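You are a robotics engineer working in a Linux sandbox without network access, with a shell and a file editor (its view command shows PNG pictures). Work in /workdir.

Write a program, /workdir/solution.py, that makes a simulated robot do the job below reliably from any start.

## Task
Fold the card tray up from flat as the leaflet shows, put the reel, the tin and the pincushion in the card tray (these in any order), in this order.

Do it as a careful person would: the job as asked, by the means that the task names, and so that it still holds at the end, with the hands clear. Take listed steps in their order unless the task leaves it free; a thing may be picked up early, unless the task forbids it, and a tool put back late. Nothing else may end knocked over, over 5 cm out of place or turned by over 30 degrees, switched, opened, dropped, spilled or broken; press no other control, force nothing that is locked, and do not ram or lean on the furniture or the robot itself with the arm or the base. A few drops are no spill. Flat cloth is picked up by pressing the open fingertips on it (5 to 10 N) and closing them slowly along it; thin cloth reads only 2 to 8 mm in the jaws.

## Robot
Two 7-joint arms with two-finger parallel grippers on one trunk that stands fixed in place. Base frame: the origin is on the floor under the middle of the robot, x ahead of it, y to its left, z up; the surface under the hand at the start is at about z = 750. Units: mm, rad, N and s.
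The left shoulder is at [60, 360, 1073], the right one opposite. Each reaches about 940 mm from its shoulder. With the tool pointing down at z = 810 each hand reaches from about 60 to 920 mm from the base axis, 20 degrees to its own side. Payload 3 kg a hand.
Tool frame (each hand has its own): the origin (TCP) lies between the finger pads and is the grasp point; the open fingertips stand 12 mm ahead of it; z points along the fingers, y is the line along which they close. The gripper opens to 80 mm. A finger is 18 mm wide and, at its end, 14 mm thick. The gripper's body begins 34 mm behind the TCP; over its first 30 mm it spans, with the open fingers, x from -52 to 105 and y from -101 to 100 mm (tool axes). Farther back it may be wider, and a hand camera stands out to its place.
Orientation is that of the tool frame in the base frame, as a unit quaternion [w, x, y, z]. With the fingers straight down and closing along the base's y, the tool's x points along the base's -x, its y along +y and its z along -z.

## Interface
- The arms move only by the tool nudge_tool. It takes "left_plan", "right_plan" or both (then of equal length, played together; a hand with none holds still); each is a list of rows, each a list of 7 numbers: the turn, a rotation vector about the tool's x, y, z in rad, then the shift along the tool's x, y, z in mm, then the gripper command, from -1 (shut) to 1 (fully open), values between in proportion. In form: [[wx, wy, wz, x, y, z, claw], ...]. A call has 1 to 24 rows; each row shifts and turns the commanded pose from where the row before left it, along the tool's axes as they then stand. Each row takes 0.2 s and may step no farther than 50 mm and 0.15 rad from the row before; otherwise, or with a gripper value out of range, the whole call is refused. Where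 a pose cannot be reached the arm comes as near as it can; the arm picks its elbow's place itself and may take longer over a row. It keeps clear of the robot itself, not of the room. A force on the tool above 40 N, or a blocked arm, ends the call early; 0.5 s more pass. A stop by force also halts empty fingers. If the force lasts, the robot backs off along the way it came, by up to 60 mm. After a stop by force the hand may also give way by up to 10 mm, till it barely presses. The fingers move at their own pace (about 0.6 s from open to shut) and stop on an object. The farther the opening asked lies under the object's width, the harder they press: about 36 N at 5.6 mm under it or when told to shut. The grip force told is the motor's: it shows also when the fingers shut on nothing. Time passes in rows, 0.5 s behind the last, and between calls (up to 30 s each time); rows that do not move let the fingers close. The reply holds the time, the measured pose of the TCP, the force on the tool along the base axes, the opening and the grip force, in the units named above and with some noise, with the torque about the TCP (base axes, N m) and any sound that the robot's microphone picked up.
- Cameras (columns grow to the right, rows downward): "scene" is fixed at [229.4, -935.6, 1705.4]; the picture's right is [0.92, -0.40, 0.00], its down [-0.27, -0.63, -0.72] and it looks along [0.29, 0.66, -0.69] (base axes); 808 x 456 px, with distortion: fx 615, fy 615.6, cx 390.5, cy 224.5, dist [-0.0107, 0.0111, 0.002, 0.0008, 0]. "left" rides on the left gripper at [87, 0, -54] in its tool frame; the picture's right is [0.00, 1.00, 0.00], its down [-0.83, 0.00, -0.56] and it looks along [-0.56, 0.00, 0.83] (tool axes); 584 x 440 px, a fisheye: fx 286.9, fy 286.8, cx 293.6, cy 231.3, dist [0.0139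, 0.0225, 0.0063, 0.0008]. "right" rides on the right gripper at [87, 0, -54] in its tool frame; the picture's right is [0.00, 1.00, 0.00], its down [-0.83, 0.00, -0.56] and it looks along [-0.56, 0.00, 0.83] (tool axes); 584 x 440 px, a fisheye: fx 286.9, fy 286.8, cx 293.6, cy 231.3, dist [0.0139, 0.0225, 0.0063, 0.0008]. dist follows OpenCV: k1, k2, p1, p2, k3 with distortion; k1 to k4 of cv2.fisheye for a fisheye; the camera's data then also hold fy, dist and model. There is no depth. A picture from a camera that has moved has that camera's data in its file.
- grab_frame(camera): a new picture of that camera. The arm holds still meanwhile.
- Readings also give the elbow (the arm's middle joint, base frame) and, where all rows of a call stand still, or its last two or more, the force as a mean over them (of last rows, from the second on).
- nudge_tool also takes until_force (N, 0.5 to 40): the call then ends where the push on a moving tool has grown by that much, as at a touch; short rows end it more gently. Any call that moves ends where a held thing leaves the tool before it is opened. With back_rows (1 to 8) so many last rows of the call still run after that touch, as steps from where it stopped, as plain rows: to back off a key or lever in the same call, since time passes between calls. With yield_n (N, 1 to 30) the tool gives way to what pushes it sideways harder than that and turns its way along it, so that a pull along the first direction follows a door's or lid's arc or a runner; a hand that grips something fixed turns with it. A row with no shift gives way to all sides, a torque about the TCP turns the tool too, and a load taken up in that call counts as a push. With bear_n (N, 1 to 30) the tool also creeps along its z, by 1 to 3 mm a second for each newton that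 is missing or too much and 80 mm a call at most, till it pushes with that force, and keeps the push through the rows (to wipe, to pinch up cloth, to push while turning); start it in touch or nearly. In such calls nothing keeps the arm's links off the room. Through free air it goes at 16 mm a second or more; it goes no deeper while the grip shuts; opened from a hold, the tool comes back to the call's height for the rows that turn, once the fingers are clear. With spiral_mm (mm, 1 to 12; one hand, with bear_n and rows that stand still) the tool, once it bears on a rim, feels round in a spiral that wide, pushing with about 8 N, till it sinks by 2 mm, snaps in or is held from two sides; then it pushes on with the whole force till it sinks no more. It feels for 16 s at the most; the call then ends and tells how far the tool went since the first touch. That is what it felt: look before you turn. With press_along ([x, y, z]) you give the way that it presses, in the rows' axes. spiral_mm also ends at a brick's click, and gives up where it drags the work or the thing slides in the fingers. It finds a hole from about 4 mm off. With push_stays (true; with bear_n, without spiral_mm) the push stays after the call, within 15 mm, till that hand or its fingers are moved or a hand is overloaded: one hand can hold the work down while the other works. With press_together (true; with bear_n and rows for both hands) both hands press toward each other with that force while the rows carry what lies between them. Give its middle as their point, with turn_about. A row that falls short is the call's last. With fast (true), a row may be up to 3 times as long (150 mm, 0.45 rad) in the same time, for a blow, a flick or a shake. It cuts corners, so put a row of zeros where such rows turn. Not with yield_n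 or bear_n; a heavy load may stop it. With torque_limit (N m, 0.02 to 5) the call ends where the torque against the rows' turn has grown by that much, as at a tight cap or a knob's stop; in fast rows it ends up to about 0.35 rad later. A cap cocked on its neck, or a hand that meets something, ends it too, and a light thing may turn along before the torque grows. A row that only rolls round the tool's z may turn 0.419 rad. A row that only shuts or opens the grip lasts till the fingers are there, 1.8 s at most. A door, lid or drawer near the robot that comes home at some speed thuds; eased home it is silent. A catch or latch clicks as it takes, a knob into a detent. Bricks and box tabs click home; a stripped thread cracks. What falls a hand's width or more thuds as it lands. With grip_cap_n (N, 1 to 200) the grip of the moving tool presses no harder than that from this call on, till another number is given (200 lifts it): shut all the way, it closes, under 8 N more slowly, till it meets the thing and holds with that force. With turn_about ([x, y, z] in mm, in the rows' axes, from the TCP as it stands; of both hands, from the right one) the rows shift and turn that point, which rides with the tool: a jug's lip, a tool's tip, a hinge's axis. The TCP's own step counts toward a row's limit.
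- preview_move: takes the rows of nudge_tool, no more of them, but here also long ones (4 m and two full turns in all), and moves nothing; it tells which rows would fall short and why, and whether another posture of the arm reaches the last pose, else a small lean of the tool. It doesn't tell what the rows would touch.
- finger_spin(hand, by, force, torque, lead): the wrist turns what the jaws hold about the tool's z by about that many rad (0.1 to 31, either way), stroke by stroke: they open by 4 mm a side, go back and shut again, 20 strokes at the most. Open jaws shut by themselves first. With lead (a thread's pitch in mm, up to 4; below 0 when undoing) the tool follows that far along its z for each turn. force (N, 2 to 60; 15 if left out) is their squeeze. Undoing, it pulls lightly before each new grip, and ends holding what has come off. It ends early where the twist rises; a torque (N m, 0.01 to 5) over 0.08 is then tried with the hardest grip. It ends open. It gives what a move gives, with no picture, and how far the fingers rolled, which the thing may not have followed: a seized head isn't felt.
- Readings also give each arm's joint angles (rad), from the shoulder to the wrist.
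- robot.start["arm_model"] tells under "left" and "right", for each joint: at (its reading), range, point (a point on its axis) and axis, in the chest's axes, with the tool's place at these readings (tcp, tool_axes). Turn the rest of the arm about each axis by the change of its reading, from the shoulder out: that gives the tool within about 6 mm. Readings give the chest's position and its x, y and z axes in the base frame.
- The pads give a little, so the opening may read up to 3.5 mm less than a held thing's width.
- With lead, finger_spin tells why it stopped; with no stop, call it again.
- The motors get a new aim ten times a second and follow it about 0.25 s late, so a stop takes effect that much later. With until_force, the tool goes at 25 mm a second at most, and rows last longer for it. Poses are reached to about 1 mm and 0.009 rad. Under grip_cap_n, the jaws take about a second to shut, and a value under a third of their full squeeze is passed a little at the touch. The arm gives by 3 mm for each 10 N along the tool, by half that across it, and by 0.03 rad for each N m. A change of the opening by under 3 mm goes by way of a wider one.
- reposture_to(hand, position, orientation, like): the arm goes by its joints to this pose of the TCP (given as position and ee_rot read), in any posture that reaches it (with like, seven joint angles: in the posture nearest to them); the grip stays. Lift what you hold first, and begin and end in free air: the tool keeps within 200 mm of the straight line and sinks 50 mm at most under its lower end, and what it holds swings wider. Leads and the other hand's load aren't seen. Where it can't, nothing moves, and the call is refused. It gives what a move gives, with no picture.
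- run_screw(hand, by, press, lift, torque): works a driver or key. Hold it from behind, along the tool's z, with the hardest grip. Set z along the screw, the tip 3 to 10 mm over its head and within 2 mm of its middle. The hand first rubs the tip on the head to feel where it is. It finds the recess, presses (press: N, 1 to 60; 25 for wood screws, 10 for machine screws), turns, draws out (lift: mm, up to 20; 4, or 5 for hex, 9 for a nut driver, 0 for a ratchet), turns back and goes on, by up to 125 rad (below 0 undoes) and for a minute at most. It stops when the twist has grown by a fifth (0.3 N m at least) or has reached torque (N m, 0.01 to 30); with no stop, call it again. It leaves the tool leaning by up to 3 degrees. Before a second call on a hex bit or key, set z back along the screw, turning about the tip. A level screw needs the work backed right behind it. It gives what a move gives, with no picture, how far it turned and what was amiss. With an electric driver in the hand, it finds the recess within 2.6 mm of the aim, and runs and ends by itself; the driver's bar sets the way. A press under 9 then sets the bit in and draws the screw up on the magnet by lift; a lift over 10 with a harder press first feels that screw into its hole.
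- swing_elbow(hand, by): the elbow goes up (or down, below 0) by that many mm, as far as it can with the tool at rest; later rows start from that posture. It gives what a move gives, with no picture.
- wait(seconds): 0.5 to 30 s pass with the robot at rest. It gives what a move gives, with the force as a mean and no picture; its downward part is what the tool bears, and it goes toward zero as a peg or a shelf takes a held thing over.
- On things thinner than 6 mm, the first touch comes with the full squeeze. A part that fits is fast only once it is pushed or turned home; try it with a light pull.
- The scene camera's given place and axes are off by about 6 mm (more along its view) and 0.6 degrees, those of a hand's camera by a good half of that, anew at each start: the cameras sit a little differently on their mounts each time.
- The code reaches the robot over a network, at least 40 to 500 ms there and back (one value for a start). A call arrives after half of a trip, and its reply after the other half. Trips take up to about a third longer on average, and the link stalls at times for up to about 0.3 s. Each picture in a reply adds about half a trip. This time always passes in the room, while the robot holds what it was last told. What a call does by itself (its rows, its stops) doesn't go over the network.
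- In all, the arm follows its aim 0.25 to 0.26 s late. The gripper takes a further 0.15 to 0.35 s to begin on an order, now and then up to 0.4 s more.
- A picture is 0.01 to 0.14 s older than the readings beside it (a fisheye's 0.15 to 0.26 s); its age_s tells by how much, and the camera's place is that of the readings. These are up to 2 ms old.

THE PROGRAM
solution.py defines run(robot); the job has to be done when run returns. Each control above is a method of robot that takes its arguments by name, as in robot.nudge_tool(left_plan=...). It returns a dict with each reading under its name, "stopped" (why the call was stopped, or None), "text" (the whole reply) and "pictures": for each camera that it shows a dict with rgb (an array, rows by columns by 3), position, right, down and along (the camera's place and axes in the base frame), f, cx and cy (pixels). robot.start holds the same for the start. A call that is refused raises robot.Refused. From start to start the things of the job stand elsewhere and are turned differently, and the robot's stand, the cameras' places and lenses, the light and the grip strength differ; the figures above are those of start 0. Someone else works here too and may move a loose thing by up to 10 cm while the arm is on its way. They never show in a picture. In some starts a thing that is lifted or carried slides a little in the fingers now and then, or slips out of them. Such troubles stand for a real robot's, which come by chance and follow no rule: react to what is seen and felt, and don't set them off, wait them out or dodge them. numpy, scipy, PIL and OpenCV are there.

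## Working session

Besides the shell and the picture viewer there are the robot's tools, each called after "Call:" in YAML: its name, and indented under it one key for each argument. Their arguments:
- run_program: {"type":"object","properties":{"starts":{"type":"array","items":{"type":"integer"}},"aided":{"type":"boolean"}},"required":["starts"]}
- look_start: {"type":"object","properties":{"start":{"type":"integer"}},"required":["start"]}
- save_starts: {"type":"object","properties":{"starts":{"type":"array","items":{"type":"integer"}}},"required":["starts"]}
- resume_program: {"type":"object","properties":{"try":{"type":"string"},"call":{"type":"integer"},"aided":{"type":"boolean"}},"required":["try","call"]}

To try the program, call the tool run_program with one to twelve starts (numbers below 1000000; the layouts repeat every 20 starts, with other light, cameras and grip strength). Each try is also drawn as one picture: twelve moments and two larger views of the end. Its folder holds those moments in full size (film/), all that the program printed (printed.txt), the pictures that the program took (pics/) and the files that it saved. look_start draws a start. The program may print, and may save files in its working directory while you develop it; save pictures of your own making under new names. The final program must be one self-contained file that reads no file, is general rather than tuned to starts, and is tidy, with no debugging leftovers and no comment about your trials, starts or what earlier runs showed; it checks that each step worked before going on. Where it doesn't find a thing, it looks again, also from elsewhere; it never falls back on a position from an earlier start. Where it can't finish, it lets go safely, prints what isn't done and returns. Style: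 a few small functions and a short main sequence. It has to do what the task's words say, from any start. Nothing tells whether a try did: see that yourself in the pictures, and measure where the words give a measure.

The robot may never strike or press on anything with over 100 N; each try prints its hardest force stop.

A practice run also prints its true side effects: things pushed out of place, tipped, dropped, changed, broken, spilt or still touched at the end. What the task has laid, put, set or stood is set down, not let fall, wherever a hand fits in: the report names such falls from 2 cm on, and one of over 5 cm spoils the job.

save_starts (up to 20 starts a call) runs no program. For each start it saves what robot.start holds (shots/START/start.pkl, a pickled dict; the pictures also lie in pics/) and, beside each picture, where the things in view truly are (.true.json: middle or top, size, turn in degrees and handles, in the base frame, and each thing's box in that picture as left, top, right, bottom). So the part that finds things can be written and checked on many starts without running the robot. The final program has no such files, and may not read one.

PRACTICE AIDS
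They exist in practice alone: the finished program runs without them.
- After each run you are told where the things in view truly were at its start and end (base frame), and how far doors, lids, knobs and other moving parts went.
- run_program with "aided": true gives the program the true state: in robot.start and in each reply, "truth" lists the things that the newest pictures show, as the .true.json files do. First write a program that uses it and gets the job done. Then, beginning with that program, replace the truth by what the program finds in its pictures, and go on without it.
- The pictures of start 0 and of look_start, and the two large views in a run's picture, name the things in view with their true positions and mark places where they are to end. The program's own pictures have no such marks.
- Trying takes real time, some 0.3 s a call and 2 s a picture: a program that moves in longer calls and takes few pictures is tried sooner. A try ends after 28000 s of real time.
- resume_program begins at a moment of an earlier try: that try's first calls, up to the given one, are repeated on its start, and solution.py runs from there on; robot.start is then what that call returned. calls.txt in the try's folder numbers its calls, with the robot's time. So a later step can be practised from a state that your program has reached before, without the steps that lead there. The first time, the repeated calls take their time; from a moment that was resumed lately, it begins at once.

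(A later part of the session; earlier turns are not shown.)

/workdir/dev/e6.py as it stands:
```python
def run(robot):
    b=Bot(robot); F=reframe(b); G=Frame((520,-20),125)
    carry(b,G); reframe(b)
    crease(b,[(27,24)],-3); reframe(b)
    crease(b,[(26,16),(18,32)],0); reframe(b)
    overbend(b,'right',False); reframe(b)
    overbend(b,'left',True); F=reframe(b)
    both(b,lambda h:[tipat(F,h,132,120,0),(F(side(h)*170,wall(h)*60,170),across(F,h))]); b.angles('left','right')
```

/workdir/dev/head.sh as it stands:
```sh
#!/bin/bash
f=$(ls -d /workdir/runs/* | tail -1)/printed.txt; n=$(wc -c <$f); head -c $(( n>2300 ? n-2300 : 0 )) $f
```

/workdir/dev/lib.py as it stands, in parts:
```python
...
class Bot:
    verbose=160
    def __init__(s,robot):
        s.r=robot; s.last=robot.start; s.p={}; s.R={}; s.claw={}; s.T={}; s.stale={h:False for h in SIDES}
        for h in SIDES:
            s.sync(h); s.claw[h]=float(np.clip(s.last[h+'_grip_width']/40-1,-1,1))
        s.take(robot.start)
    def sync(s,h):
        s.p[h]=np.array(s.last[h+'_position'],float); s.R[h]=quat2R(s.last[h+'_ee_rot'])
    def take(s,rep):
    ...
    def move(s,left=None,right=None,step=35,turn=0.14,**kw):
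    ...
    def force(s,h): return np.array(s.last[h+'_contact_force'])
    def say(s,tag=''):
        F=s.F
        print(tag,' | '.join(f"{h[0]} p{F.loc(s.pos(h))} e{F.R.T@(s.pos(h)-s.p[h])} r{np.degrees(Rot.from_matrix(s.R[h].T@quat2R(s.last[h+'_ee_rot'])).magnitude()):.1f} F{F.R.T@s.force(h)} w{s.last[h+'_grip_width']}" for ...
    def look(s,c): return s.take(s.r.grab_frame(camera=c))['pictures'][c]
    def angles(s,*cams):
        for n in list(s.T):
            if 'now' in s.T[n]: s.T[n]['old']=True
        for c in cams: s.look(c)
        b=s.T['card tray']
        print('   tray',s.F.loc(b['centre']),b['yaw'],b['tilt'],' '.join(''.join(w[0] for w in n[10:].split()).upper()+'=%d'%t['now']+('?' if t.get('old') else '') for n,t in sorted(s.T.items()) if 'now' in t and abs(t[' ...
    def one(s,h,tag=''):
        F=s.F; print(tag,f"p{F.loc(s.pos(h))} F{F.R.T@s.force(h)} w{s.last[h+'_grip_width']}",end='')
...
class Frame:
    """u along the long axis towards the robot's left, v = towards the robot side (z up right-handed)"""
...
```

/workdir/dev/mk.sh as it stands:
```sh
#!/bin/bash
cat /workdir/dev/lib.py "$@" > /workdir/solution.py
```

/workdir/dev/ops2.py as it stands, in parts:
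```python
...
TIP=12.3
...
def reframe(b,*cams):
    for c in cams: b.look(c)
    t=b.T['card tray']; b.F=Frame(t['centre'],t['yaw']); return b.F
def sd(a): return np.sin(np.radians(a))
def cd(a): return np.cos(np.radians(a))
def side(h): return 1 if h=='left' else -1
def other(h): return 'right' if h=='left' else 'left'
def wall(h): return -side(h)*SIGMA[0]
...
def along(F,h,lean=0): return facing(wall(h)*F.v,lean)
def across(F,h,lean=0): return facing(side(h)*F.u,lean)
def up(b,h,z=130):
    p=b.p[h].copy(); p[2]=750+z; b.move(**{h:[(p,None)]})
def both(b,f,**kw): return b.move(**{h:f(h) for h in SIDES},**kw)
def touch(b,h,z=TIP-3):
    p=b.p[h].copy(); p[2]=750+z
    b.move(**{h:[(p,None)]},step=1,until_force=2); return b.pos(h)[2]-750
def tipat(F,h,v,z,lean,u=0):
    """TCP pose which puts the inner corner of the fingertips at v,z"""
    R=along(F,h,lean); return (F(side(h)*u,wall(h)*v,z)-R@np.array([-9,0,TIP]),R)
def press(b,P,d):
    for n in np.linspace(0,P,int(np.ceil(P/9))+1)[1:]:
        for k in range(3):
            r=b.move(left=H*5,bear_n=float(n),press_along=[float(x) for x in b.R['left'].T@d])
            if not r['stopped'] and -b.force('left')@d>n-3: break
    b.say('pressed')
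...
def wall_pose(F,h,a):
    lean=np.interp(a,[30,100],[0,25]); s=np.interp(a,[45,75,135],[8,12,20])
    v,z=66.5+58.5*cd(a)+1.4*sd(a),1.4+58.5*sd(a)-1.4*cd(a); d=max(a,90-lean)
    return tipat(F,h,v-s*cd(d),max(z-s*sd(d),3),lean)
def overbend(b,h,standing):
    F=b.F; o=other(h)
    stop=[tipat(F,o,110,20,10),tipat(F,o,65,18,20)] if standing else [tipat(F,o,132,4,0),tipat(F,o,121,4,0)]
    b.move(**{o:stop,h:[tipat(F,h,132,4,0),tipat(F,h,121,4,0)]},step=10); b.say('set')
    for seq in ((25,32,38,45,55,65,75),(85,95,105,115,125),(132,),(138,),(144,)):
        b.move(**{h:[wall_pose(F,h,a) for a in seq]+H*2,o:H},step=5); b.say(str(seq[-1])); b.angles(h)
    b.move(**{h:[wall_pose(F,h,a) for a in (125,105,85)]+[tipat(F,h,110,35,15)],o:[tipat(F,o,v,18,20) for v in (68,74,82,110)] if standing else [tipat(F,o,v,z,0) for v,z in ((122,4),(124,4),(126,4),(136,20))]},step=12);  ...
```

Call:
run_program:
  starts: [0]
  aided: true

```text
start 0: the program ran to its end; ended at 95 s after 63 calls; force stops 0; side effects: none; picture: runs/024_start0/film.png
truly, at the start (base frame, mm): card tray middle [562.0, -28.0, 751.0], turned 78.0 degrees; reel middle [585.0, -404.0, 774.0], turned -109.0 degrees; card tray inside top [558.0, -28.0, 753.0], turned 78.0 degrees; tin middle [502.0, -370.0, 764.0], turned 116.0 degrees; pincushion middle [598.0, 286.0, 767.0], turned 129.0 degrees; card tray left inner wall middle [521.0, -226.0, 751.0], turned to 0.0 degrees (shut 90.0, open 0.0); card tray right wall top middle [597.0, 138.0, 751.0], turned to 0.0 degrees (shut 90.0, open 0.0); card tray right inner wall middle [603.0, 169.0, 751.0], turned to 0.0 degrees (shut 90.0, open 0.0); card tray right outer wall middle [590.0, 106.0, 751.0], turned to 0.0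 degrees (shut 90.0, open 0.0); card tray right back ear middle [497.0, 123.0, 751.0], turned to 0.0 degrees (shut 90.0, open 0.0); card tray left wall top middle [528.0, -195.0, 751.0], turned to 0.0 degrees (shut 90.0, open 0.0); card tray left outer wall middle [534.0, -163.0, 751.0], turned to 0.0 degrees (shut 90.0, open 0.0); card tray left front ear middle [627.0, -179.0, 751.0], turned to 0.0 degrees (shut 90.0, open 0.0); card tray right front ear middle [682.0, 84.0, 751.0], turned to 0.0 degrees (shut 90.0, open 0.0); card tray left back ear middle [443.0, -141.0, 751.0], turned to 0.0 degrees (shut 90.0, open 0.0); card tray back wall middle [468.0, -9.0, 751.0], turned to 0.0 degrees (shut 90.0, open 0.0)
truly, at the end (base frame, mm): card tray middle [504.0, -36.0, 751.0], turned 126.0 degrees; reel middle [585.0, -404.0, 774.0], turned -109.0 degrees; card tray inside top [501.0, -38.0, 753.0], turned 126.0 degrees; tin middle [502.0, -370.0, 764.0], turned 116.0 degrees; pincushion middle [598.0, 286.0, 767.0], turned 129.0 degrees; card tray right front ear middle [484.0, 116.0, 779.0], turned to -1.0 degrees (shut 90.0, open 0.0); card tray left back ear middle [518.0, -192.0, 775.0], turned to -0.1 degrees (shut 90.0, open 0.0); card tray right wall top middle [404.0, 102.0, 752.0], turned to -0.0 degrees (shut 90.0, open 0.0); card tray left wall top middle [604.0, -173.0, 752.0], turned to 0.0 degrees (shut 90.0, open 0.0); card tray right inner wall middle [386.0, 127.0, 752.0], turned to -0.0 degrees (shut 90.0, open 0.0); card tray right outer wall middle [423.0, 75.0, 752.0], turned to 0.0 degrees (shut 90.0, open 0.0); card tray left inner wall middle [623.0, -199.0, 752.0], turned to -0.0 degrees (shut 90.0, open 0.0); card tray left outer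 wall middle [585.0, -147.0, 752.0], turned to 0.0 degrees (shut 90.0, open 0.0); card tray left front ear middle [642.0, -102.0, 779.0], turned to -1.0 degrees (shut 90.0, open 0.0); card tray right back ear middle [360.0, 26.0, 775.0], turned to -0.7 degrees (shut 90.0, open 0.0); card tray front wall middle [563.0, 7.0, 780.0], turned to 78.7 degrees (shut 90.0, open 0.0)
truly, parts that move: card tray left inner wall turns from 90 (shut) to 0 (open) degrees: 0 at the start, 0 to 0 on the way, -0 at the end; card tray right wall top turns from 90 (shut) to 0 (open) degrees: 0 at the start, 0 to 0 on the way, -0 at the end; card tray right inner wall turns from 90 (shut) to 0 (open) degrees: 0 at the start, 0 to 0 on the way, -0 at the end; card tray right outer wall turns from 90 (shut) to 0 (open) degrees: 0 at the start, 0 to 1.9 on the way, 0 at the end; card tray right back ear turns from 90 (shut) to 0 (open) degrees: 0 at the start, -0.7 to 4.7 on the way, -0.7 at the end; card tray left wall top turns from 90 (shut) to 0 (open) degrees: 0 at the start, 0 to 0 on the way, 0 at the end; card tray left outer wall turns from 90 (shut) to 0 (open) degrees: 0 at the start, 0 to 1.3 on the way, 0 at the end; card tray left front ear turns from 90 (shut) to 0 (open) degrees: 0 at the start, -6 to 0 on the way, -1 at the end
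24
set l p[   2.7 -130.7   16.3] e[0. 0. 0.] r0.4 F[ 1.  -0.7  0.7] w79.7 | r p[  0.6 129.4  17.1] e[ 0.6 -0.6  0.8] r0.1 F[-0.9  0.6  0.3] w79.9
75 l p[   2.5 -133.1   18.1] e[-0.3 -2.4  1.8] r0.4 F[ 1.6 -5.9  1.8] w79.7 | r p[ 0.2 94.  55.5] e[0.2 2.  0.2] r0.2 F[-0.2  4.7  1.3] w79.7
   tray [ 0.1 -5.   2. ] 126.0 0 BW=67 FW=26
125 l p[   3.1 -141.3   22.6] e[  0.4 -10.7   6.3] r0.5 F[  1.2 -21.9   7.6] w79.7 | r p[ 0.3 68.6 41.8] e[ 0.3 10.5 -0.4] r1.0 F[-1.1 26.   4.3] w79.9
   tray [  0.2 -15.   13. ] 126.0 10 BW=59 FW=38 LOW=1 ROW=1
132 l p[   3.1 -142.9   24.6] e[  0.4 -12.3   8.3] r0.5 F[  2.7 -24.7  11.7] w79.7 | r p[ 0.6 65.8 38.3] e[ 0.6 11.  -0.3] r1.2 F[-3.1 29.7  4.8] w79.9
   tray [  0.7 -17.8  11. ] 126.0 8 BW=61 FW=38 LOW=1 ROW=1
138 l p[   3.1 -144.    25.8] e[  0.4 -13.4   9.5] r0.5 F[  2.7 -25.9  12.9] w79.7 | r p[ 0.4 64.6 34.3] e[ 0.4 12.5 -1.2] r1.5 F[-1.3 32.   3.6] w79.9
   tray [  0.9 -19.2   9. ] 126.0 6 BW=63 FW=38 LOW=1 ROW=1
144 l p[   2.7 -143.8   26.2] e[ -0.  -13.1   9.9] r0.5 F[  0.6 -23.8  12.7] w79.7 | r p[ 1.  56.6 32.3] e[ 1.   7.1 -0.2] r0.8 F[-1.8 19.8  3.3] w79.9
   tray [  0.7 -17.8   8. ] 126.0 6 BW=117 FW=37 LOW=0 ROW=1
   tray [-1.7 -7.4  1. ] 126.0 0 BW=59 FW=24 RBE=0
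set l p[  -0.2 -132.1   16.3] e[-0.2 -2.1  0. ] r0.4 F[-0.4 -5.9 -0.2] w79.7 | r p[ 0.3 79.3 25.1] e[ 0.3  1.6 -1.4] r0.2 F[-0.   5.6  0.1] w80.0
75 l p[ -1.  -92.9  54.8] e[-1.  -1.  -0.5] r0.2 F[ 0.  -3.9  0.7] w79.7 | r p[-0.1 79.3 24.2] e[-0.1  1.6 -2.3] r0.3 F[-0.5  3.4 -1.7] w80.0
   tray [ 0.7 -4.2  8. ] 126.0 3 BW=77 FW=72 RBE=0
125 l p[ -0.8 -61.8  41.7] e[-0.8 -3.7 -0.5] r0.6 F[ 0.8 -6.6  0.4] w79.7 | r p[ 0.  80.2 24.1] e[ 0.   2.5 -2.4] r0.3 F[-0.7  7.4 -1. ] w80.0
   tray [ 1. -2.  7.] 126.0 2 BW=82 FW=128 RBE=0
132 l p[ -0.5 -56.5  38. ] e[-0.5 -1.6 -0.6] r0.5 F[-0.3 -5.2  0.8] w79.6 | r p[ 0.4 79.5 24.5] e[ 0.4  1.9 -2. ] r0.3 F[ 0.1  5.  -1.3] w80.0
   tray [ 1.3 -3.4  2. ] 126.0 0 BW=81 FW=134 RBE=0
138 l p[ -0.9 -55.3  36.9] e[-0.9 -3.2  1.4] r0.5 F[ 0.9 -6.4  3.2] w79.6 | r p[ 0.2 79.6 24.2] e[ 0.2  1.9 -2.3] r0.4 F[ 0.4  4.9 -1.3] w79.8
   tray [ 0.4 -2.8  2. ] 126.0 0 BW=81 FW=136 LFE=-1 RBE=0 RFE=-1
144 l p[ -1.  -53.6  35.4] e[-1.  -4.   2.9] r0.5 F[ 2.8 -6.4  7.2] w79.6 | r p[ 0.2 79.7 24.2] e[ 0.2  2.  -2.3] r0.4 F[-0.7  5.1 -1.4] w79.8
   tray [ 0.4 -2.8  1. ] 126.0 0 BW=81 FW=139 LFE=-6 RBE=0 RFE=-6
   tray [0.4 2.2 1. ] 126.0 0 BW=59 FW=78 LFE=-1 RBE=0 RFE=-1
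   tray [0. 0. 1.] 126.0 0 BW=59? FW=78 LFE=-1 RBE=0 RFE=-1
```

```bash
cd /workdir; dev/head.sh; tail -4 $(ls -d runs/* | tail -1)/calls.txt
```

```text
[12.6, 12.6]
pressed l p[168.7  89.7  12.8] e[ 0.7 -0.4  0.2] r0.2 F[ 4.3 -0.  -1.1] w0.0 | r p[-182.6   90.6   12.4] e[-1.2  1.2 -0.2] r0.0 F[-4.6  0.3  1.3] w0.1
carried l p[168.2  92.   18.3] e[ 1.   1.8 -1.3] r0.5 F[ 6.7 -0.4  0.4] w0.0 | r p[-182.3   89.6   19.8] e[-1.2  0.1  0.2] r0.3 F[-7.6 -0.2  0.7] w0.1
   tray [-3.4 -1.3  1. ] 126.0 0 RBE=0
[13.0, 12.8]
pressed l p[  -0.1 -117.1   15.6] e[ 1.9 -4.1  2.6] r1.0 F[  0.6 -26.   -1. ] w80.0 | r p[  0.3 147.6  12.8] e[-0.1  2.8  0. ] r1.1 F[-0.1 20.3  8.2] w80.1
lift l p[  -0.6 -109.3   42.4] e[ 1.4 -3.4  5.5] r0.9 F[  2.3 -22.8   6.7] w80.0 | r p[  1.  143.9  33.6] e[ 0.6  4.3 -3.2] r1.6 F[ 0.2 27.3  3.5] w80.1
   tray [ 1.2 15.2  1. ] 126.0 0 BW=6 FW=11 RBE=0
pressed l p[   1.8 -116.5   19.5] e[ 1.8 -3.7  5.2] r0.6 F[  0.3 -24.4   4.5] w79.5 | r p[  0.3 147.4  13.2] e[ 0.4  2.6 -0.9] r1.1 F[-0.3 22.4  1.7] w79.8
lift l p[   1.5 -109.5   37.2] e[ 1.6 -3.1  7. ] r0.5 F[  0.8 -21.1   8.1] w79.5 | r p[ -0.1 142.9  29.4] e[-0.1  4.  -0.8] r1.2 F[-0.2 25.9  4.3] w79.8
lift l p[  0.8 -97.5  50.9] e[ 0.9 -1.6  4.8] r0.2 F[  1.6 -10.9   6. ] w79.5 | r p[  0.  131.2  47.8] e[0.1 2.1 1.6] r0.5 F[ 0.1 14.   6. ] w79.8
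   tray [-0.  13.6  1. ] 126.0 0 BW=18 FW=24
set l p[   2.7 -130.7   16.3] e[0. 0. 0.] r0.4 F[ 1.  -0.7  0.7] w79.7 | r p[  0.6 129.4  17.1] e[ 0.6 -0.6  0.8] r0.1 F[-0.9  0.6  0.3] w79.9
75 l p[   2.5 -133.1   18.1] e[-0.3 -2.4  1.8] r0.4 F[60 90.8 s grab_frame
61 94.9 s nudge_tool
62 95.0 s grab_frame
63 95.3 s grab_frame
```

```bash
cd /workdir; python - <<'EOF'
s=open('dev/ops2.py').read()
s=s.replace("lean=np.interp(a,[30,100],[0,25])","lean=np.interp(a,[72,120],[0,25])")
s=s.replace("[tipat(F,o,132,4,0),tipat(F,o,121,4,0)]","[tipat(F,o,132,4,0),tipat(F,o,119,4,5)]")
s=s.replace("""            r=b.move(left=H*5,bear_n=float(n),press_along=[float(x) for x in b.R['left'].T@d])
            if not r['stopped'] and -b.force('left')@d>n-3: break""","""            r=b.move(left=H*5,bear_n=float(n),press_along=[float(x) for x in b.R['left'].T@d]) if n<10 else both(b,lambda h:H*5,bear_n=float(n),press_together=True)
            if not r['stopped'] and -b.force('left')@d>n*0.6: break""")
open('dev/ops2.py','w').write(s)
EOF
dev/mk.sh dev/ops2.py dev/e6.py
```

```text
(no output)
```

Call:
run_program:
  starts: [0]
  aided: true

```text
start 0: the program ran to its end; ended at 94 s after 62 calls; force stops 0; side effects: none; picture: runs/025_start0/film.png
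truly, at the start (base frame, mm): card tray middle [562.0, -28.0, 751.0], turned 78.0 degrees; reel middle [585.0, -404.0, 774.0], turned -109.0 degrees; card tray inside top [558.0, -28.0, 753.0], turned 78.0 degrees; tin middle [502.0, -370.0, 764.0], turned 116.0 degrees; pincushion middle [598.0, 286.0, 767.0], turned 129.0 degrees; card tray left inner wall middle [521.0, -226.0, 751.0], turned to 0.0 degrees (shut 90.0, open 0.0); card tray right wall top middle [597.0, 138.0, 751.0], turned to 0.0 degrees (shut 90.0, open 0.0); card tray right inner wall middle [603.0, 169.0, 751.0], turned to 0.0 degrees (shut 90.0, open 0.0); card tray right outer wall middle [590.0, 106.0, 751.0], turned to 0.0 degrees (shut 90.0, open 0.0); card tray right back ear middle [497.0, 123.0, 751.0], turned to 0.0 degrees (shut 90.0, open 0.0); card tray left wall top middle [528.0, -195.0, 751.0], turned to 0.0 degrees (shut 90.0, open 0.0); card tray left outer wall middle [534.0, -163.0, 751.0], turned to 0.0 degrees (shut 90.0, open 0.0); card tray left front ear middle [627.0, -179.0, 751.0], turned to 0.0 degrees (shut 90.0, open 0.0); card tray right front ear middle [682.0, 84.0, 751.0], turned to 0.0 degrees (shut 90.0, open 0.0); card tray left back ear middle [443.0, -141.0, 751.0], turned to 0.0 degrees (shut 90.0, open 0.0); card tray back wall middle [468.0, -9.0, 751.0], turned to 0.0 degrees (shut 90.0, open 0.0)
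truly, at the end (base frame, mm): card tray middle [512.0, -31.0, 751.0], turned 126.0 degrees; reel middle [585.0, -404.0, 774.0], turned -109.0 degrees; card tray inside top [508.0, -33.0, 753.0], turned 126.0 degrees; tin middle [502.0, -370.0, 764.0], turned 116.0 degrees; pincushion middle [598.0, 286.0, 767.0], turned 129.0 degrees; card tray right front ear middle [492.0, 121.0, 779.0], turned to -1.0 degrees (shut 90.0, open 0.0); card tray left back ear middle [530.0, -183.0, 778.0], turned to -1.3 degrees (shut 90.0, open 0.0); card tray right wall top middle [412.0, 107.0, 752.0], turned to 0.4 degrees (shut 90.0, open 0.0); card tray left wall top middle [611.0, -168.0, 752.0], turned to -0.0 degrees (shut 90.0, open 0.0); card tray right inner wall middle [393.0, 133.0, 752.0], turned to 0.2 degrees (shut 90.0, open 0.0); card tray right outer wall middle [431.0, 81.0, 751.0], turned to 0.0 degrees (shut 90.0, open 0.0); card tray left inner wall middle [630.0, -194.0, 752.0], turned to -0.0 degrees (shut 90.0, open 0.0); card tray left outer wall middle [592.0, -142.0, 752.0], turned to 0.0 degrees (shut 90.0, open 0.0); card tray left front ear middle [650.0, -97.0, 779.0], turned to -1.0 degrees (shut 90.0, open 0.0); card tray right back ear middle [372.0, 35.0, 778.0], turned to -1.3 degrees (shut 90.0, open 0.0); card tray front wall middle [570.0, 12.0, 780.0], turned to 77.7 degrees (shut 90.0, open 0.0)
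truly, parts that move: card tray left inner wall turns from 90 (shut) to 0 (open) degrees: 0 at the start, 0 to 0 on the way, -0 at the end; card tray right wall top turns from 90 (shut) to 0 (open) degrees: 0 at the start, 0 to 0.4 on the way, 0.4 at the end; card tray right inner wall turns from 90 (shut) to 0 (open) degrees: 0 at the start, 0 to 0.2 on the way, 0.2 at the end; card tray right outer wall turns from 90 (shut) to 0 (open) degrees: 0 at the start, 0 to 0.2 on the way, 0 at the end; card tray right back ear turns from 90 (shut) to 0 (open) degrees: 0 at the start, -1.5 to 4.9 on the way, -1.3 at the end; card tray left wall top turns from 90 (shut) to 0 (open) degrees: 0 at the start, 0 to 0 on the way, -0 at the end; card tray left outer wall turns from 90 (shut) to 0 (open) degrees: 0 at the start, 0 to 0.1 on the way, 0 at the end; card tray left front ear turns from 90 (shut) to 0 (open) degrees: 0 at the start, -4.2 to 0.1 on the way, -1 at the end
  2.3 -129.7   15.4] e[ 2.3 -0.7 -0.1] r0.1 F[-0.6 -2.2  1.3] w79.7 | r p[ -0.1 129.   17.9] e[-0.1 -1.   1.6] r0.2 F[0.3 2.6 0.3] w79.7
75 l p[   2.4 -132.1   17.1] e[ 2.4 -3.   1.6] r0.1 F[-0.7 -6.7  2.8] w79.7 | r p[-0.5 92.3 58.4] e[-0.5  0.3  0.8] r0.2 F[0.6 5.  1.6] w79.7
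   tray [-0.7 -4.4  3. ] 126.0 2 BW=67 FW=28 RBE=0
125 l p[   2.7 -131.    16.6] e[ 2.7 -2.   1.1] r0.1 F[-0.1 -4.4  2.1] w79.7 | r p[-0.4 59.3 45.1] e[-0.4  1.1  2.9] r0.2 F[0.2 4.2 3.5] w79.6
   tray [-0.1 -3.6  1. ] 126.0 0 BW=117 FW=26 RBE=0
132 l p[   2.7 -131.    16.5] e[ 2.7 -2.   1. ] r0.1 F[ 0.5 -3.8  2. ] w79.7 | r p[-0.4 54.6 42.1] e[-0.4 -0.3  3.5] r0.4 F[-0.9  2.6  5. ] w79.6
   tray [-0.1 -3.6  1. ] 126.0 0 BW=124 FW=26 RBE=0
138 l p[   2.7 -130.8   16.4] e[ 2.7 -1.8  0.9] r0.1 F[ 0.  -4.4  0.7] w79.7 | r p[ 0.  51.9 39.2] e[ 0.  -0.3  3.7] r0.4 F[-0.8  1.4  4.7] w79.6
   tray [ 0.4 -2.8  1. ] 126.0 0 BW=131 FW=26
144 l p[   2.8 -130.7   16.4] e[ 2.8 -1.7  0.9] r0.1 F[ 0.5 -4.3  2. ] w79.7 | r p[-0.1 49.5 37.2] e[-0.1 -0.   4.7] r0.4 F[-1.5  2.7  5.7] w79.6
   tray [ 0.4 -2.8  1. ] 126.0 0 BW=135 FW=26 LBE=-1 RBE=-1
   tray [-0.5 -5.8  1. ] 126.0 0 BW=74 FW=24 LBE=-1 RBE=-1
set l p[   1.3 -131.5   15.6] e[ 1.3 -1.5 -0.7] r0.2 F[-0.4 -2.1 -0.2] w79.6 | r p[-0.8 78.3 26.7] e[-0.8  0.7  0.2] r0.1 F[-0.8  3.7  0.3] w79.6
75 l p[  1.4 -93.8  56.8] e[ 1.4 -1.9 -0.8] r0.3 F[ 1.5 -3.9  0.3] w79.6 | r p[-0.9 78.  26.2] e[-0.9  0.4 -0.3] r0.2 F[-0.1  5.  -1.4] w79.6
   tray [-0.1 -3.6 10. ] 126.0 1 BW=81 FW=76 LBE=-1 RBE=-1
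125 l p[  0.2 -63.   41.7] e[ 0.2 -4.9 -0.5] r0.7 F[-0.2 -8.   0.7] w79.6 | r p[-0.7 79.4 25.4] e[-0.7  1.7 -1.1] r0.5 F[-0.2  6.8 -0.7] w79.6
   tray [-2. -1.  9.] 125.0 2 BW=92 FW=127 LBE=-1 RBE=-1
132 l p[  1.1 -57.4  38.3] e[ 1.1 -2.5 -0.3] r0.3 F[ 1.5 -4.8  2.2] w79.5 | r p[-0.7 78.3 26.2] e[-0.7  0.6 -0.3] r0.1 F[ 0.6  4.7 -0.3] w79.6
   tray [-0.6 -0.8  1. ] 126.0 0 BW=94 FW=130 LBE=-1 RBE=-1
138 l p[  1.5 -55.1  36.7] e[ 1.5 -2.9  1.2] r0.3 F[ 0.  -5.1  2.1] w79.5 | r p[-0.5 78.4 26.2] e[-0.5  0.7 -0.3] r0.1 F[1.  4.4 0. ] w79.6
   tray [-0.6 -0.8  1. ] 126.0 0 BW=94 FW=134 LBE=-1 LFE=0 RBE=-1 RFE=0
144 l p[  1.3 -53.3  35. ] e[ 1.3 -3.8  2.5] r0.2 F[ 3.  -4.6  6.8] w79.5 | r p[-0.6 78.3 26.3] e[-0.6  0.6 -0.2] r0.1 F[ 0.8  4.  -0.1] w79.6
   tray [-0.6 -0.8  1. ] 126.0 0 BW=94 FW=138 LBE=-1 LFE=-4 RBE=-1 RFE=-4
   tray [-1.5  4.8  1. ] 126.0 0 BW=74 FW=77 LBE=-1 LFE=-1 RBE=-1 RFE=-1
   tray [0. 0. 1.] 126.0 0 BW=74? FW=77 LBE=-1 LFE=-1 RBE=-1 RFE=-1
```

```bash
cd /workdir; dev/head.sh; tail -2 $(ls -d runs/* | tail -1)/calls.txt
```

```text
[12.6, 12.6]
pressed l p[168.7  89.7  12.8] e[ 0.7 -0.4  0.2] r0.2 F[ 4.3 -0.  -1.1] w0.0 | r p[-182.6   90.6   12.4] e[-1.2  1.2 -0.2] r0.0 F[-4.6  0.3  1.3] w0.1
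carried l p[168.4  92.1  18.4] e[ 1.   1.9 -1.2] r0.5 F[ 6.3 -0.   0.6] w0.0 | r p[-182.1   89.2   20.6] e[-1.1 -0.3  1. ] r0.2 F[-7.3  0.2  0.8] w0.1
   tray [-2.5 -1.9  1. ] 126.0 0 RBE=0
[12.8, 12.9]
pressed l p[   2.8 -121.4   14.6] e[ 2.3 -4.   1.8] r1.1 F[  0.5 -25.9  -0.4] w79.7 | r p[  0.8 143.   12.9] e[0.3 4.5 0.2] r1.1 F[-3.1 28.4  9.4] w80.0
lift l p[   2.2 -115.8   41.8] e[ 1.7 -3.5  5. ] r1.1 F[  2.9 -23.6   6.7] w79.7 | r p[  1.3 137.2  34.8] e[ 0.8  4.4 -1.9] r1.3 F[-0.2 27.3  3.7] w79.8
   tray [-0.7  9.2  1. ] 126.0 0 BW=7 FW=11 RBE=0
pressed l p[   2.1 -124.3   19.4] e[ 2.2 -3.7  5.1] r0.6 F[  1.8 -25.2   3.7] w79.7 | r p[ -0.6 139.6  12.8] e[-0.6  3.7 -1.6] r1.2 F[-0.8 24.6  2.4] w79.8
lift l p[   2.1 -118.6   36.8] e[ 2.2 -3.1  6.6] r0.5 F[  1.8 -21.1   7.1] w79.8 | r p[ -0.5 134.4  29.4] e[-0.6  3.8 -1.1] r1.2 F[-0.1 24.8  3.4] w79.8
lift l p[   1.6 -106.2   51.2] e[ 1.7 -1.4  5.1] r0.3 F[ 1.7 -9.8  6. ] w79.6 | r p[ -0.2 123.1  47.6] e[-0.3  2.3  1.1] r0.5 F[-0.1 15.   7.4] w79.8
   tray [1.1 6.6 1. ] 126.0 0 BW=18 FW=24 RBE=0
set l p[   2.3 -129.7   15.4] e[ 2.3 -0.7 -0.1] r0.1 F[-0.6 -2.2  1.3] w79.7 | r p[ -0.1 129.   17.9] e[-0.1 -1.   1.6] r0.2 F[0.3 2.6 0.3] w79.7
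75 l p[   2.4 -132.1   17.1] e[ 2.4 -3.   1.6] r0.1 F[-0.7 -6.761 93.3 s grab_frame
62 93.5 s grab_frame
```

```bash
cd /workdir; cat >> dev/ops2.py <<'EOF'
def hold(b,h,U=65,N=14):
    F=b.F; s=wall(h); e=side(h)
    b.move(**{h:[(F(e*U,s*70,120),across(F,h),60),(F(e*U,s*70,50),None),(F(e*U,s*67,32),None)]})
    b.move(**{h:[(None,None,0)]})
    b.move(**{h:H*4},bear_n=N,push_stays=True); b.say('hold')
def letgo(b,h):
    b.sync(h); b.move(**{h:[(None,None,50)]}); up(b,h,130)
def finger(F,h,u,v,z,lean=0):
    R=across(F,h,lean); return (F(side(h)*u,v,z)-R@np.array([0,0,TIP]),R)
def fold_ear(b,h,s,r=42):
    F=b.F; v0=66.5 if s!=wall(h) else 72
    def arc(a):
        m=13.5*abs(cd(a))+9*sd(a)+1.5
        return finger(F,h,105+r*cd(a)+m*sd(a),s*(v0-r*sd(a)+m*cd(a)),30,10)
    b.move(**{h:[finger(F,h,147,s*108,80,10)+(0,),finger(F,h,147,s*108,30,10)]})
    for seq in ((0,15,30,45),(60,75,90),(105,120,135),(145,),(155,)):
        b.move(**{h:[arc(a) for a in seq]+H*2},step=7); b.one(h,f'ear{seq[-1]}'); b.angles(h)
    b.move(**{h:[arc(a) for a in (130,110,90,70,55)]+[(arc(55)[0]+Z*50,None)]},step=12); b.angles(h)
EOF
cat > dev/e7.py <<'EOF'
def run(robot):
    b=Bot(robot); b.F=Frame((512,-31),126); F=reframe(b,'left')
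    for h in ('right','left'):
        hold(b,other(h)); reframe(b,h)
        for s in (1,-1): fold_ear(b,h,s)
        b.move(**{h:[finger(F,h,170,0,150)]}); letgo(b,other(h)); b.move(**{other(h):[finger(F,other(h),170,0,150)]}); reframe(b,h)
    b.angles('left','right')
EOF
dev/mk.sh dev/ops2.py dev/e7.py
```

```text
(no output)
```

Call:
resume_program:
  try: "025_start0"
  call: 62
  aided: true

```text
start 0: the program ran to its end; ended at 187 s after 73 calls; force stops 0; side effects: none; picture: runs/026_start0/film.png
truly, at the start (base frame, mm): card tray middle [562.0, -28.0, 751.0], turned 78.0 degrees; reel middle [585.0, -404.0, 774.0], turned -109.0 degrees; card tray inside top [558.0, -28.0, 753.0], turned 78.0 degrees; tin middle [502.0, -370.0, 764.0], turned 116.0 degrees; pincushion middle [598.0, 286.0, 767.0], turned 129.0 degrees; card tray left inner wall middle [521.0, -226.0, 751.0], turned to 0.0 degrees (shut 90.0, open 0.0); card tray right wall top middle [597.0, 138.0, 751.0], turned to 0.0 degrees (shut 90.0, open 0.0); card tray right inner wall middle [603.0, 169.0, 751.0], turned to 0.0 degrees (shut 90.0, open 0.0); card tray right outer wall middle [590.0, 106.0, 751.0], turned to 0.0 degrees (shut 90.0, open 0.0); card tray right back ear middle [497.0, 123.0, 751.0], turned to 0.0 degrees (shut 90.0, open 0.0); card tray left wall top middle [528.0, -195.0, 751.0], turned to 0.0 degrees (shut 90.0, open 0.0); card tray left outer wall middle [534.0, -163.0, 751.0], turned to 0.0 degrees (shut 90.0, open 0.0); card tray left front ear middle [627.0, -179.0, 751.0], turned to 0.0 degrees (shut 90.0, open 0.0); card tray right front ear middle [682.0, 84.0, 751.0], turned to 0.0 degrees (shut 90.0, open 0.0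); card tray left back ear middle [443.0, -141.0, 751.0], turned to 0.0 degrees (shut 90.0, open 0.0); card tray back wall middle [468.0, -9.0, 751.0], turned to 0.0 degrees (shut 90.0, open 0.0)
truly, at the end (base frame, mm): card tray middle [514.0, -31.0, 751.0], turned 126.0 degrees; reel middle [585.0, -404.0, 774.0], turned -109.0 degrees; card tray inside top [511.0, -34.0, 753.0], turned 126.0 degrees; tin middle [502.0, -370.0, 764.0], turned 116.0 degrees; pincushion middle [598.0, 286.0, 767.0], turned 129.0 degrees; card tray right back ear middle [415.0, 29.0, 786.0], turned to 86.0 degrees (shut 90.0, open 0.0); card tray left front ear middle [614.0, -91.0, 787.0], turned to 86.0 degrees (shut 90.0, open 0.0); card tray left back ear middle [541.0, -146.0, 786.0], turned to 83.2 degrees (shut 90.0, open 0.0); card tray right front ear middle [488.0, 84.0, 787.0], turned to 82.7 degrees (shut 90.0, open 0.0); card tray right wall top middle [415.0, 106.0, 752.0], turned to 0.3 degrees (shut 90.0, open 0.0); card tray left wall top middle [614.0, -169.0, 752.0], turned to -0.0 degrees (shut 90.0, open 0.0); card tray right inner wall middle [396.0, 132.0, 752.0], turned to 0.2 degrees (shut 90.0, open 0.0); card tray right outer wall middle [434.0, 80.0, 752.0], turned to 0.1 degrees (shut 90.0, open 0.0); card tray left outer wall middle [595.0, -143.0, 752.0], turned to 0.1 degrees (shut 90.0, open 0.0); card tray left inner wall middle [632.0, -195.0, 752.0], turned to -0.0 degrees (shut 90.0, open 0.0); card tray back wall middle [454.0, -75.0, 780.0], turned to 75.1 degrees (shut 90.0, open 0.0)
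truly, parts that move: card tray left inner wall turns from 90 (shut) to 0 (open) degrees: 0 at the start, 0 to 0 on the way, -0 at the end; card tray right wall top turns from 90 (shut) to 0 (open) degrees: 0 at the start, 0 to 0.4 on the way, 0.3 at the end; card tray right inner wall turns from 90 (shut) to 0 (open) degrees: 0 at the start, 0 to 0.2 on the way, 0.2 at the end; card tray right outer wall turns from 90 (shut) to 0 (open) degrees: 0 at the start, 0 to 0.2 on the way, 0.1 at the end; card tray right back ear turns from 90 (shut) to 0 (open) degrees: 0 at the start, -1.5 to 158.5 on the way, 86 at the end; card tray left wall top turns from 90 (shut) to 0 (open) degrees: 0 at the start, 0 to 0 on the way, -0 at the end; card tray left outer wall turns from 90 (shut) to 0 (open) degrees: 0 at the start, 0 to 0.1 on the way, 0.1 at the end; card tray left front ear turns from 90 (shut) to 0 (open) degrees: 0 at the start, -4.2 to 158.8 on the way, 86 at the end
4 -0.2  2. ] 126.0 0 BW=73 FW=89 LBE=143 LFE=-1 RBE=-1? RFE=-1
ear155 p[-75.7  37.2  41.6] F[-0.4 -0.7 -0.2] w0.0   tray [-1.4 -0.2  2. ] 126.0 0 BW=70 FW=89 LBE=151 LFE=-1 RBE=-1? RFE=-1
   tray [-1.4 -0.2  2. ] 126.0 0 BW=69 FW=89 LBE=83 LFE=-1 RBE=-1? RFE=-1
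ear45 p[-146.4  -46.9   42.2] F[-1.2 -1.3 -0.4] w0.0   tray [-0.8  0.6  2. ] 126.0 0 BW=69 FW=89 LBE=83 LFE=49 RBE=-1? RFE=-1
ear90 p[-118.3  -25.4   42.5] F[-0.6  0.1  0.3] w0.0   tray [-0.8  0.6  2. ] 126.0 0 BW=69 FW=89 LBE=83 LFE=89 RBE=-1? RFE=-1
ear135 p[-90.6 -24.5  43.5] F[-1.  -1.4  1.3] w0.0   tray [-0.8  0.6  2. ] 126.0 0 BW=69 FW=89 LBE=83 LFE=135 RBE=-1? RFE=-1
ear145 p[-83.3 -29.7  43.7] F[-0.2  0.5  0.3] w0.0   tray [-0.8  0.6  2. ] 126.0 0 BW=69 FW=89 LBE=83 LFE=148 RBE=-1? RFE=-1
ear155 p[-76.8 -33.9  42.7] F[0.4 1.3 0.9] w0.0   tray [-0.8  0.6  2. ] 126.0 0 BW=69 FW=89 LBE=83 LFE=158 RBE=-1? RFE=-1
   tray [-0.8  0.6  2. ] 126.0 0 BW=69 FW=89 LBE=83 LFE=86 RBE=-1? RFE=0
hold l p[171.2   1.5 162.1] e[ 0.8 -0.7 -0.2] r0.4 F[-0.3 -0.9  0.6] w50.1 | r p[-64.5  67.7  31.7] e[0.5 0.7 5.7] r0.3 F[ 0.4  5.4 19. ] w2.7
ear45 p[150.1  47.7  42.7] F[1.  0.7 0.2] w0.0   tray [-0.6 -0.8  2. ] 125.0 0 BW=89 FW=77 LBE=83 LFE=86 RBE=42 RFE=0
ear90 p[117.2  22.9  43. ] F[1.  0.2 0.3] w0.0   tray [ 0.2 -1.4  2. ] 125.0 0 BW=89 FW=77 LBE=83 LFE=86 RBE=90 RFE=0
ear135 p[89.  21.8 42.5] F[ 0.8 -0.8  0.7] w0.0   tray [-0.6 -0.8  2. ] 126.0 0 BW=89 FW=77 LBE=83 LFE=86 RBE=134 RFE=0
ear145 p[83.4 28.9 41.2] F[ 0.1 -0.5  1.1] w0.0   tray [0. 0. 2.] 126.0 0 BW=89 FW=77 LBE=83 LFE=86 RBE=149 RFE=0
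ear155 p[76.6 32.4 40.3] F[0.4 0.4 1.2] w0.0   tray [0. 0. 2.] 126.0 0 BW=89 FW=77 LBE=83 LFE=86 RBE=158 RFE=0
   tray [0. 0. 2.] 126.0 0 BW=89 FW=77 LBE=83 LFE=86 RBE=86 RFE=0
ear45 p[147.5 -55.   41. ] F[ 0.7 -1.4  0.6] w0.0   tray [0.6 0.8 2. ] 126.0 0 BW=89 FW=92 LBE=83 LFE=86 RBE=86 RFE=38
ear90 p[116.9 -30.   41.6] F[ 1.4 -1.1 -0.3] w0.0   tray [0.6 0.8 2. ] 126.0 0 BW=90 FW=87 LBE=83 LFE=86 RBE=86 RFE=93
ear135 p[ 89.  -29.1  41.5] F[ 0.9 -0.1  0.2] w0.0   tray [ 0.8 -0.6  2. ] 126.0 0 BW=89 FW=80 LBE=83 LFE=86 RBE=86 RFE=134
ear145 p[ 81.7 -31.9  42. ] F[ 0.3 -0.1  0.8] w0.0   tray [ 0.8 -0.6  1. ] 126.0 0 BW=89 FW=77 LBE=83 LFE=86 RBE=86 RFE=142
ear155 p[ 75.1 -37.4  41.4] F[ 1.2 -0.   0.4] w0.0   tray [ 0.8 -0.6  2. ] 126.0 0 BW=89 FW=74 LBE=83 LFE=86 RBE=86 RFE=151
   tray [ 0.8 -0.6  2. ] 126.0 0 BW=89 FW=73 LBE=83 LFE=86 RBE=86 RFE=82
   tray [0. 0. 1.] 126.0 0 BW=75 FW=73? LBE=83 LFE=86 RBE=86 RFE=82
```

```bash
cd /workdir; dev/head.sh; tail -2 $(ls -d runs/* | tail -1)/calls.txt
```

```text
hold l p[ 62.9 -69.2  31.6] e[-2.1 -2.2  4. ] r0.3 F[ 4.   2.1 13.4] w2.6 | r p[-172.6   59.   170.4] e[0.3 0.  0.2] r0.0 F[ 0.1 -0.2 -0.1] w79.6
ear45 p[-148.    54.7   42.3] F[ 0.4  1.1 -0.1] w0.0   tray [-1.4 -0.2  2. ] 126.0 0 BW=92 FW=89 LBE=37 LFE=-1 RBE=-1 RFE=-1
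ear90 p[-117.8   29.2   42.1] F[-1.4  1.5  0.1] w0.0   tray [-1.4 -0.2  2. ] 127.0 0 BW=88 FW=89 LBE=91 LFE=-1 RBE=-1 RFE=-1
ear135 p[-88.5  28.7  42.7] F[ 0.3 -1.1  0.9] w0.0   tray [-1.4 -0.2  1. ] 126.0 0 BW=75 FW=89 LBE=135 LFE=-1 RBE=-1? RFE=-1
ear145 p[-82.   32.4  42.1] F[-1.5 -1.   0.5] w0.0   tray [-1.4 -0.2  2. ] 126.0 0 BW=73 FW=89 LBE=143 LFE=-1 RBE=-1? RFE=-1
ear155 p[-75.7  37.2  41.6] F[-0.4 -0.7 -0.2] w0.0   tray [-1.4 -0.2  2. ] 126.0 0 BW=70 FW=89 LBE=151 LFE=-1 RBE=-1? RFE=-1
   tray [-1.134 186.9 s grab_frame
135 187.1 s grab_frame
```

```bash
cd /workdir; cat >> dev/ops2.py <<'EOF'
def jaw(F,h,u,z,w,lead=True):
    """pose with the outer (lead) or pad face of the inner finger at u, tips at z, opening w"""
    return (F(side(h)*(u+w/2+(13.5 if lead else 0)),0,z+TIP),along(F,h),w)
def lift_flap(b,h):
    F=b.F; e=side(h)
    b.move(**{h:[jaw(F,h,236,110,0),jaw(F,h,236,15,0)]}); b.move(**{h:[jaw(F,h,236,5,0)]+H},step=8)
    print(touch(b,h))
    pa=lambda a:[float(x) for x in b.R[h].T@(-e*F.u*cd(a)-Z*sd(a))]
    b.move(**{h:[(b.p[h]+Z*0.5,None)]+H*6},bear_n=6,press_along=pa(0)); b.one(h,'edge'); b.angles(h)
    pt=lambda a:123*(e*F.u*cd(a)+Z*sd(a))
    for a0,a1 in ((0,14),(14,28)):
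        p0=b.p[h].copy()
        b.move(**{h:[(p0+pt(a)-pt(a0),None) for a in np.linspace(a0,a1,8)[1:]]+H},bear_n=6,press_along=pa((a0+a1)/2)); b.one(h,'lift'); b.angles(h)
    b.move(**{h:[jaw(F,h,232,40,0),jaw(F,h,245,22,0)]},step=8); b.angles(h)
def roll_flap(b,h):
    F=b.F
    b.move(**{h:[jaw(F,h,240,4,0),jaw(F,h,228,4,0)]},step=8); b.one(h,'set'); b.angles(h)
    raise_=lambda a:jaw(F,h,108+120*cd(a),max(4,120*sd(a)-15),0)
    for seq in ((12,20,28,36,44),(52,60,68),(76,84,90)):
        b.move(**{h:[raise_(a) for a in seq]+H*2},step=8); b.one(h,f'up{seq[-1]}'); b.angles(h)
    def over(beta,w):
        u,z=108-7*sd(beta/2)-40*sd(beta),59.6+7*cd(beta/2)+40*cd(beta); m=1.4+7*abs(cd(beta))
        return jaw(F,h,u+m*cd(beta)-7,z+m*sd(beta),w)
    for seq in ((15,30,45),(60,75,90)):
        b.move(**{h:[over(a,0) for a in seq]+H*2},step=6); b.one(h,f'over{seq[-1]}'); b.angles(h)
    for w in (14,28,42):
        b.move(**{h:[jaw(F,h,71,66,w,False)]+H*2}); b.one(h,'open'); b.angles(h)
    for z in (54,40,26):
        b.move(**{h:[jaw(F,h,71,z,42,False)]+H*2},step=5); b.one(h,f'down{z}'); b.angles(h)
    for w in (32,22,12):
        b.move(**{h:[jaw(F,h,111-w,22,w,False)]+H*3}); b.one(h,f'shut{w}'); b.angles(h)
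    r=b.move(**{h:[(F(side(h)*104.5,0,22+TIP),None,0)]+H*4}); b.one(h,'shut'); b.angles(h); print(r.keys())
    b.move(**{h:[(None,None,30)]}); up(b,h,130); b.angles(h)
EOF
cat > dev/e7.py <<'EOF'
def run(robot):
    b=Bot(robot); b.F=Frame((512,-31),126); F=reframe(b,'left')
    h='right'
    hold(b,other(h),80); reframe(b,h)
    lift_flap(b,h); roll_flap(b,h)
    b.look('scene')
EOF
sed -i "s/if 'now' in t and abs(t\['now'\])>0.6/if 'now' in t and abs(t['now'])>0.6 and s.show(n)/; s/    verbose=160/    verbose=160\n    show=staticmethod(lambda n:True)/" dev/lib.py
sed -i "s/    h='right'/    h='right'; b.show=lambda n:'right' not in n/" dev/e7.py
dev/mk.sh dev/ops2.py dev/e7.py
```

```text
(no output)
```

Call:
resume_program:
  try: "026_start0"
  call: 135
  aided: true

```text
start 0: the program ran to its end; ended at 247 s after 52 calls; force stops 0; side effects: kit tray front is still touched; picture: runs/027_start0/film.png
truly, at the start (base frame, mm): card tray middle [562.0, -28.0, 751.0], turned 78.0 degrees; reel middle [585.0, -404.0, 774.0], turned -109.0 degrees; card tray inside top [558.0, -28.0, 753.0], turned 78.0 degrees; tin middle [502.0, -370.0, 764.0], turned 116.0 degrees; pincushion middle [598.0, 286.0, 767.0], turned 129.0 degrees; card tray left inner wall middle [521.0, -226.0, 751.0], turned to 0.0 degrees (shut 90.0, open 0.0); card tray right wall top middle [597.0, 138.0, 751.0], turned to 0.0 degrees (shut 90.0, open 0.0); card tray right inner wall middle [603.0, 169.0, 751.0], turned to 0.0 degrees (shut 90.0, open 0.0); card tray right outer wall middle [590.0, 106.0, 751.0], turned to 0.0 degrees (shut 90.0, open 0.0); card tray right back ear middle [497.0, 123.0, 751.0], turned to 0.0 degrees (shut 90.0, open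 0.0); card tray left wall top middle [528.0, -195.0, 751.0], turned to 0.0 degrees (shut 90.0, open 0.0); card tray left outer wall middle [534.0, -163.0, 751.0], turned to 0.0 degrees (shut 90.0, open 0.0); card tray left front ear middle [627.0, -179.0, 751.0], turned to 0.0 degrees (shut 90.0, open 0.0); card tray right front ear middle [682.0, 84.0, 751.0], turned to 0.0 degrees (shut 90.0, open 0.0); card tray left back ear middle [443.0, -141.0, 751.0], turned to 0.0 degrees (shut 90.0, open 0.0); card tray back wall middle [468.0, -9.0, 751.0], turned to 0.0 degrees (shut 90.0, open 0.0)
truly, at the end (base frame, mm): card tray middle [514.0, -32.0, 752.0], turned 126.0 degrees; reel middle [585.0, -404.0, 774.0], turned -109.0 degrees; card tray inside top [511.0, -35.0, 753.0], turned 126.0 degrees; tin middle [502.0, -370.0, 764.0], turned 116.0 degrees; pincushion middle [598.0, 286.0, 767.0], turned 129.0 degrees; card tray right front ear middle [480.0, 77.0, 779.0], turned to 82.6 degrees (shut 90.0, open 0.0); card tray front wall middle [568.0, 7.0, 781.0], turned to 89.9 degrees (shut 90.0, open 0.0); card tray right outer wall middle [433.0, 79.0, 752.0], turned to 0.1 degrees (shut 90.0, open 0.0); card tray left back ear middle [541.0, -150.0, 787.0], turned to 79.2 degrees (shut 90.0, open 0.0); card tray left front ear middle [607.0, -97.0, 779.0], turned to 86.2 degrees (shut 90.0, open 0.0); card tray right wall top middle [414.0, 105.0, 752.0], turned to 0.3 degrees (shut 90.0, open 0.0); card tray right back ear middle [413.0, 27.0, 787.0], turned to 85.8 degrees (shut 90.0, open 0.0); card tray left outer wall middle [595.0, -144.0, 752.0], turned to 0.0 degrees (shut 90.0, open 0.0); card tray right inner wall middle [395.0, 131.0, 752.0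], turned to 0.2 degrees (shut 90.0, open 0.0); card tray left wall top middle [614.0, -170.0, 752.0], turned to 12.1 degrees (shut 90.0, open 0.0); card tray left inner wall middle [632.0, -195.0, 759.0], turned to 0.6 degrees (shut 90.0, open 0.0)
truly, parts that move: card tray left inner wall turns from 90 (shut) to 0 (open) degrees: 0 at the start, -0.1 to 15.3 on the way, 0.6 at the end; card tray right wall top turns from 90 (shut) to 0 (open) degrees: 0 at the start, 0 to 0.4 on the way, 0.3 at the end; card tray right inner wall turns from 90 (shut) to 0 (open) degrees: 0 at the start, 0 to 0.2 on the way, 0.2 at the end; card tray right outer wall turns from 90 (shut) to 0 (open) degrees: 0 at the start, 0 to 0.1 on the way, 0.1 at the end; card tray right back ear turns from 90 (shut) to 0 (open) degrees: 0 at the start, -1.3 to 158.5 on the way, 85.8 at the end; card tray left wall top turns from 90 (shut) to 0 (open) degrees: 0 at the start, -0.4 to 35.2 on the way, 12.1 at the end; card tray left outer wall turns from 90 (shut) to 0 (open) degrees: 0 at the start, 0 to 15.6 on the way, 0 at the end; card tray left front ear turns from 90 (shut) to 0 (open) degrees: 0 at the start, -1 to 158.8 on the way, 86.2 at the end
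2] w0.1   tray [0. 0. 2.] 126.0 0 BW=74? FW=89 LBE=83 LFE=86 LIW=13 LOW=15 LWT=14
   tray [0. 0. 2.] 126.0 0 BW=74? FW=89 LBE=83 LFE=86 LOW=1
set p[-242.2   -0.3   16.3] F[-2.5  1.  -0.4] w0.1   tray [0. 0. 2.] 126.0 0 BW=74? FW=89 LBE=83 LFE=86 LOW=1
up44 p[-207.8    0.1   80.4] F[-3.2  0.5  1.9] w0.1   tray [0.6 0.8 2. ] 126.0 0 BW=74? FW=89 LBE=83 LFE=86 LIW=15 LOW=11 LWT=35
up68 p[-165.8    0.2  106.7] F[ 0.3  0.  -0.1] w0.1   tray [0.6 0.8 2. ] 126.0 0 BW=74? FW=89 LBE=83 LFE=86 LWT=12
up90 p[-120.9   -0.   117.5] F[-0.1 -0.3 -0.2] w0.1   tray [0. 0. 2.] 126.0 0 BW=74? FW=89 LBE=83 LFE=86 LWT=12
over45 p[-87.5   0.  110.2] F[-0.2  0.2 -0.5] w0.1   tray [0. 0. 2.] 126.0 0 BW=74 FW=89 LBE=83 LFE=85 LWT=12
over90 p[-69.2   0.7  77.1] F[ 0.  -0.1 -1. ] w0.1   tray [0. 0. 2.] 126.0 0 BW=74 FW=89 LBE=83 LFE=85 LWT=12
open p[-77.2  -0.3  77.5] F[-0.1  0.1 -0.5] w14.2   tray [0. 0. 2.] 126.0 0 BW=74 FW=89 LBE=83 LFE=85 LWT=12
open p[-84.1   0.6  78.1] F[0.1 0.3 0.2] w28.0   tray [0. 0. 2.] 126.0 0 BW=74 FW=89 LBE=83 LFE=85 LWT=12
open p[-90.4   0.4  78.4] F[ 0.1 -0.9  0.1] w41.8   tray [0. 0. 2.] 126.0 0 BW=74 FW=89 LBE=83 LFE=85 LWT=12
down54 p[-90.6   0.3  66.2] F[ 0.2 -1.   0.2] w41.8   tray [0. 0. 2.] 126.0 0 BW=74 FW=89 LBE=83 LFE=85 LWT=12
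down40 p[-90.5  -0.1  51.4] F[ 0.3 -0.3  0.4] w41.8   tray [0. 0. 2.] 126.0 0 BW=74 FW=89 LBE=83 LFE=85 LWT=12
down26 p[-91.1  -0.7  37. ] F[-0.4  0.   0.1] w41.8   tray [0. 0. 2.] 126.0 0 BW=74 FW=89 LBE=83 LFE=85 LWT=12
shut32 p[-93.5  -0.6  32.6] F[ 0.2 -0.3  0.4] w32.2   tray [0. 0. 2.] 126.0 0 BW=74 FW=89 LBE=83 LFE=87 LWT=12
shut22 p[-98.7  -0.   33. ] F[ 0.1  0.  -0.4] w22.1   tray [0. 0. 2.] 126.0 0 BW=74 FW=89 LBE=81 LFE=87 LWT=12
shut12 p[-103.7    0.3   33.4] F[ 0.6 -0.2 -0.2] w12.0   tray [0. 0. 2.] 126.0 0 BW=73 FW=89 LBE=81 LFE=87 LWT=12
shut p[-103.5    0.1   32.4] F[-1.4  0.9  0.4] w2.6   tray [0. 0. 2.] 126.0 0 BW=74 FW=89 LBE=81 LFE=91 LWT=12
dict_keys(['stopped', 'text', 'clock', 'left_position', 'left_ee_rot', 'left_contact_force', 'left_mean force', 'left_still pressing with', 'left_torque', 'left_grip_width', 'left_finger_force', 'left_joint angles', 'left_elbow', 'right_position', 'right_ee_rot', 'right_contact_force', 'right_mean force', 'right_torque', 'right_grip_width', 'right_finger_force', 'right_joint angles', 'right_elbow', "right joints allow a turn about the tool's z of", 'chest position', 'chest axes', 'truth', 'pictures'])
   tray [0. 0. 2.] 126.0 0 BW=74? FW=89 LBE=79 LFE=86 LWT=12
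```

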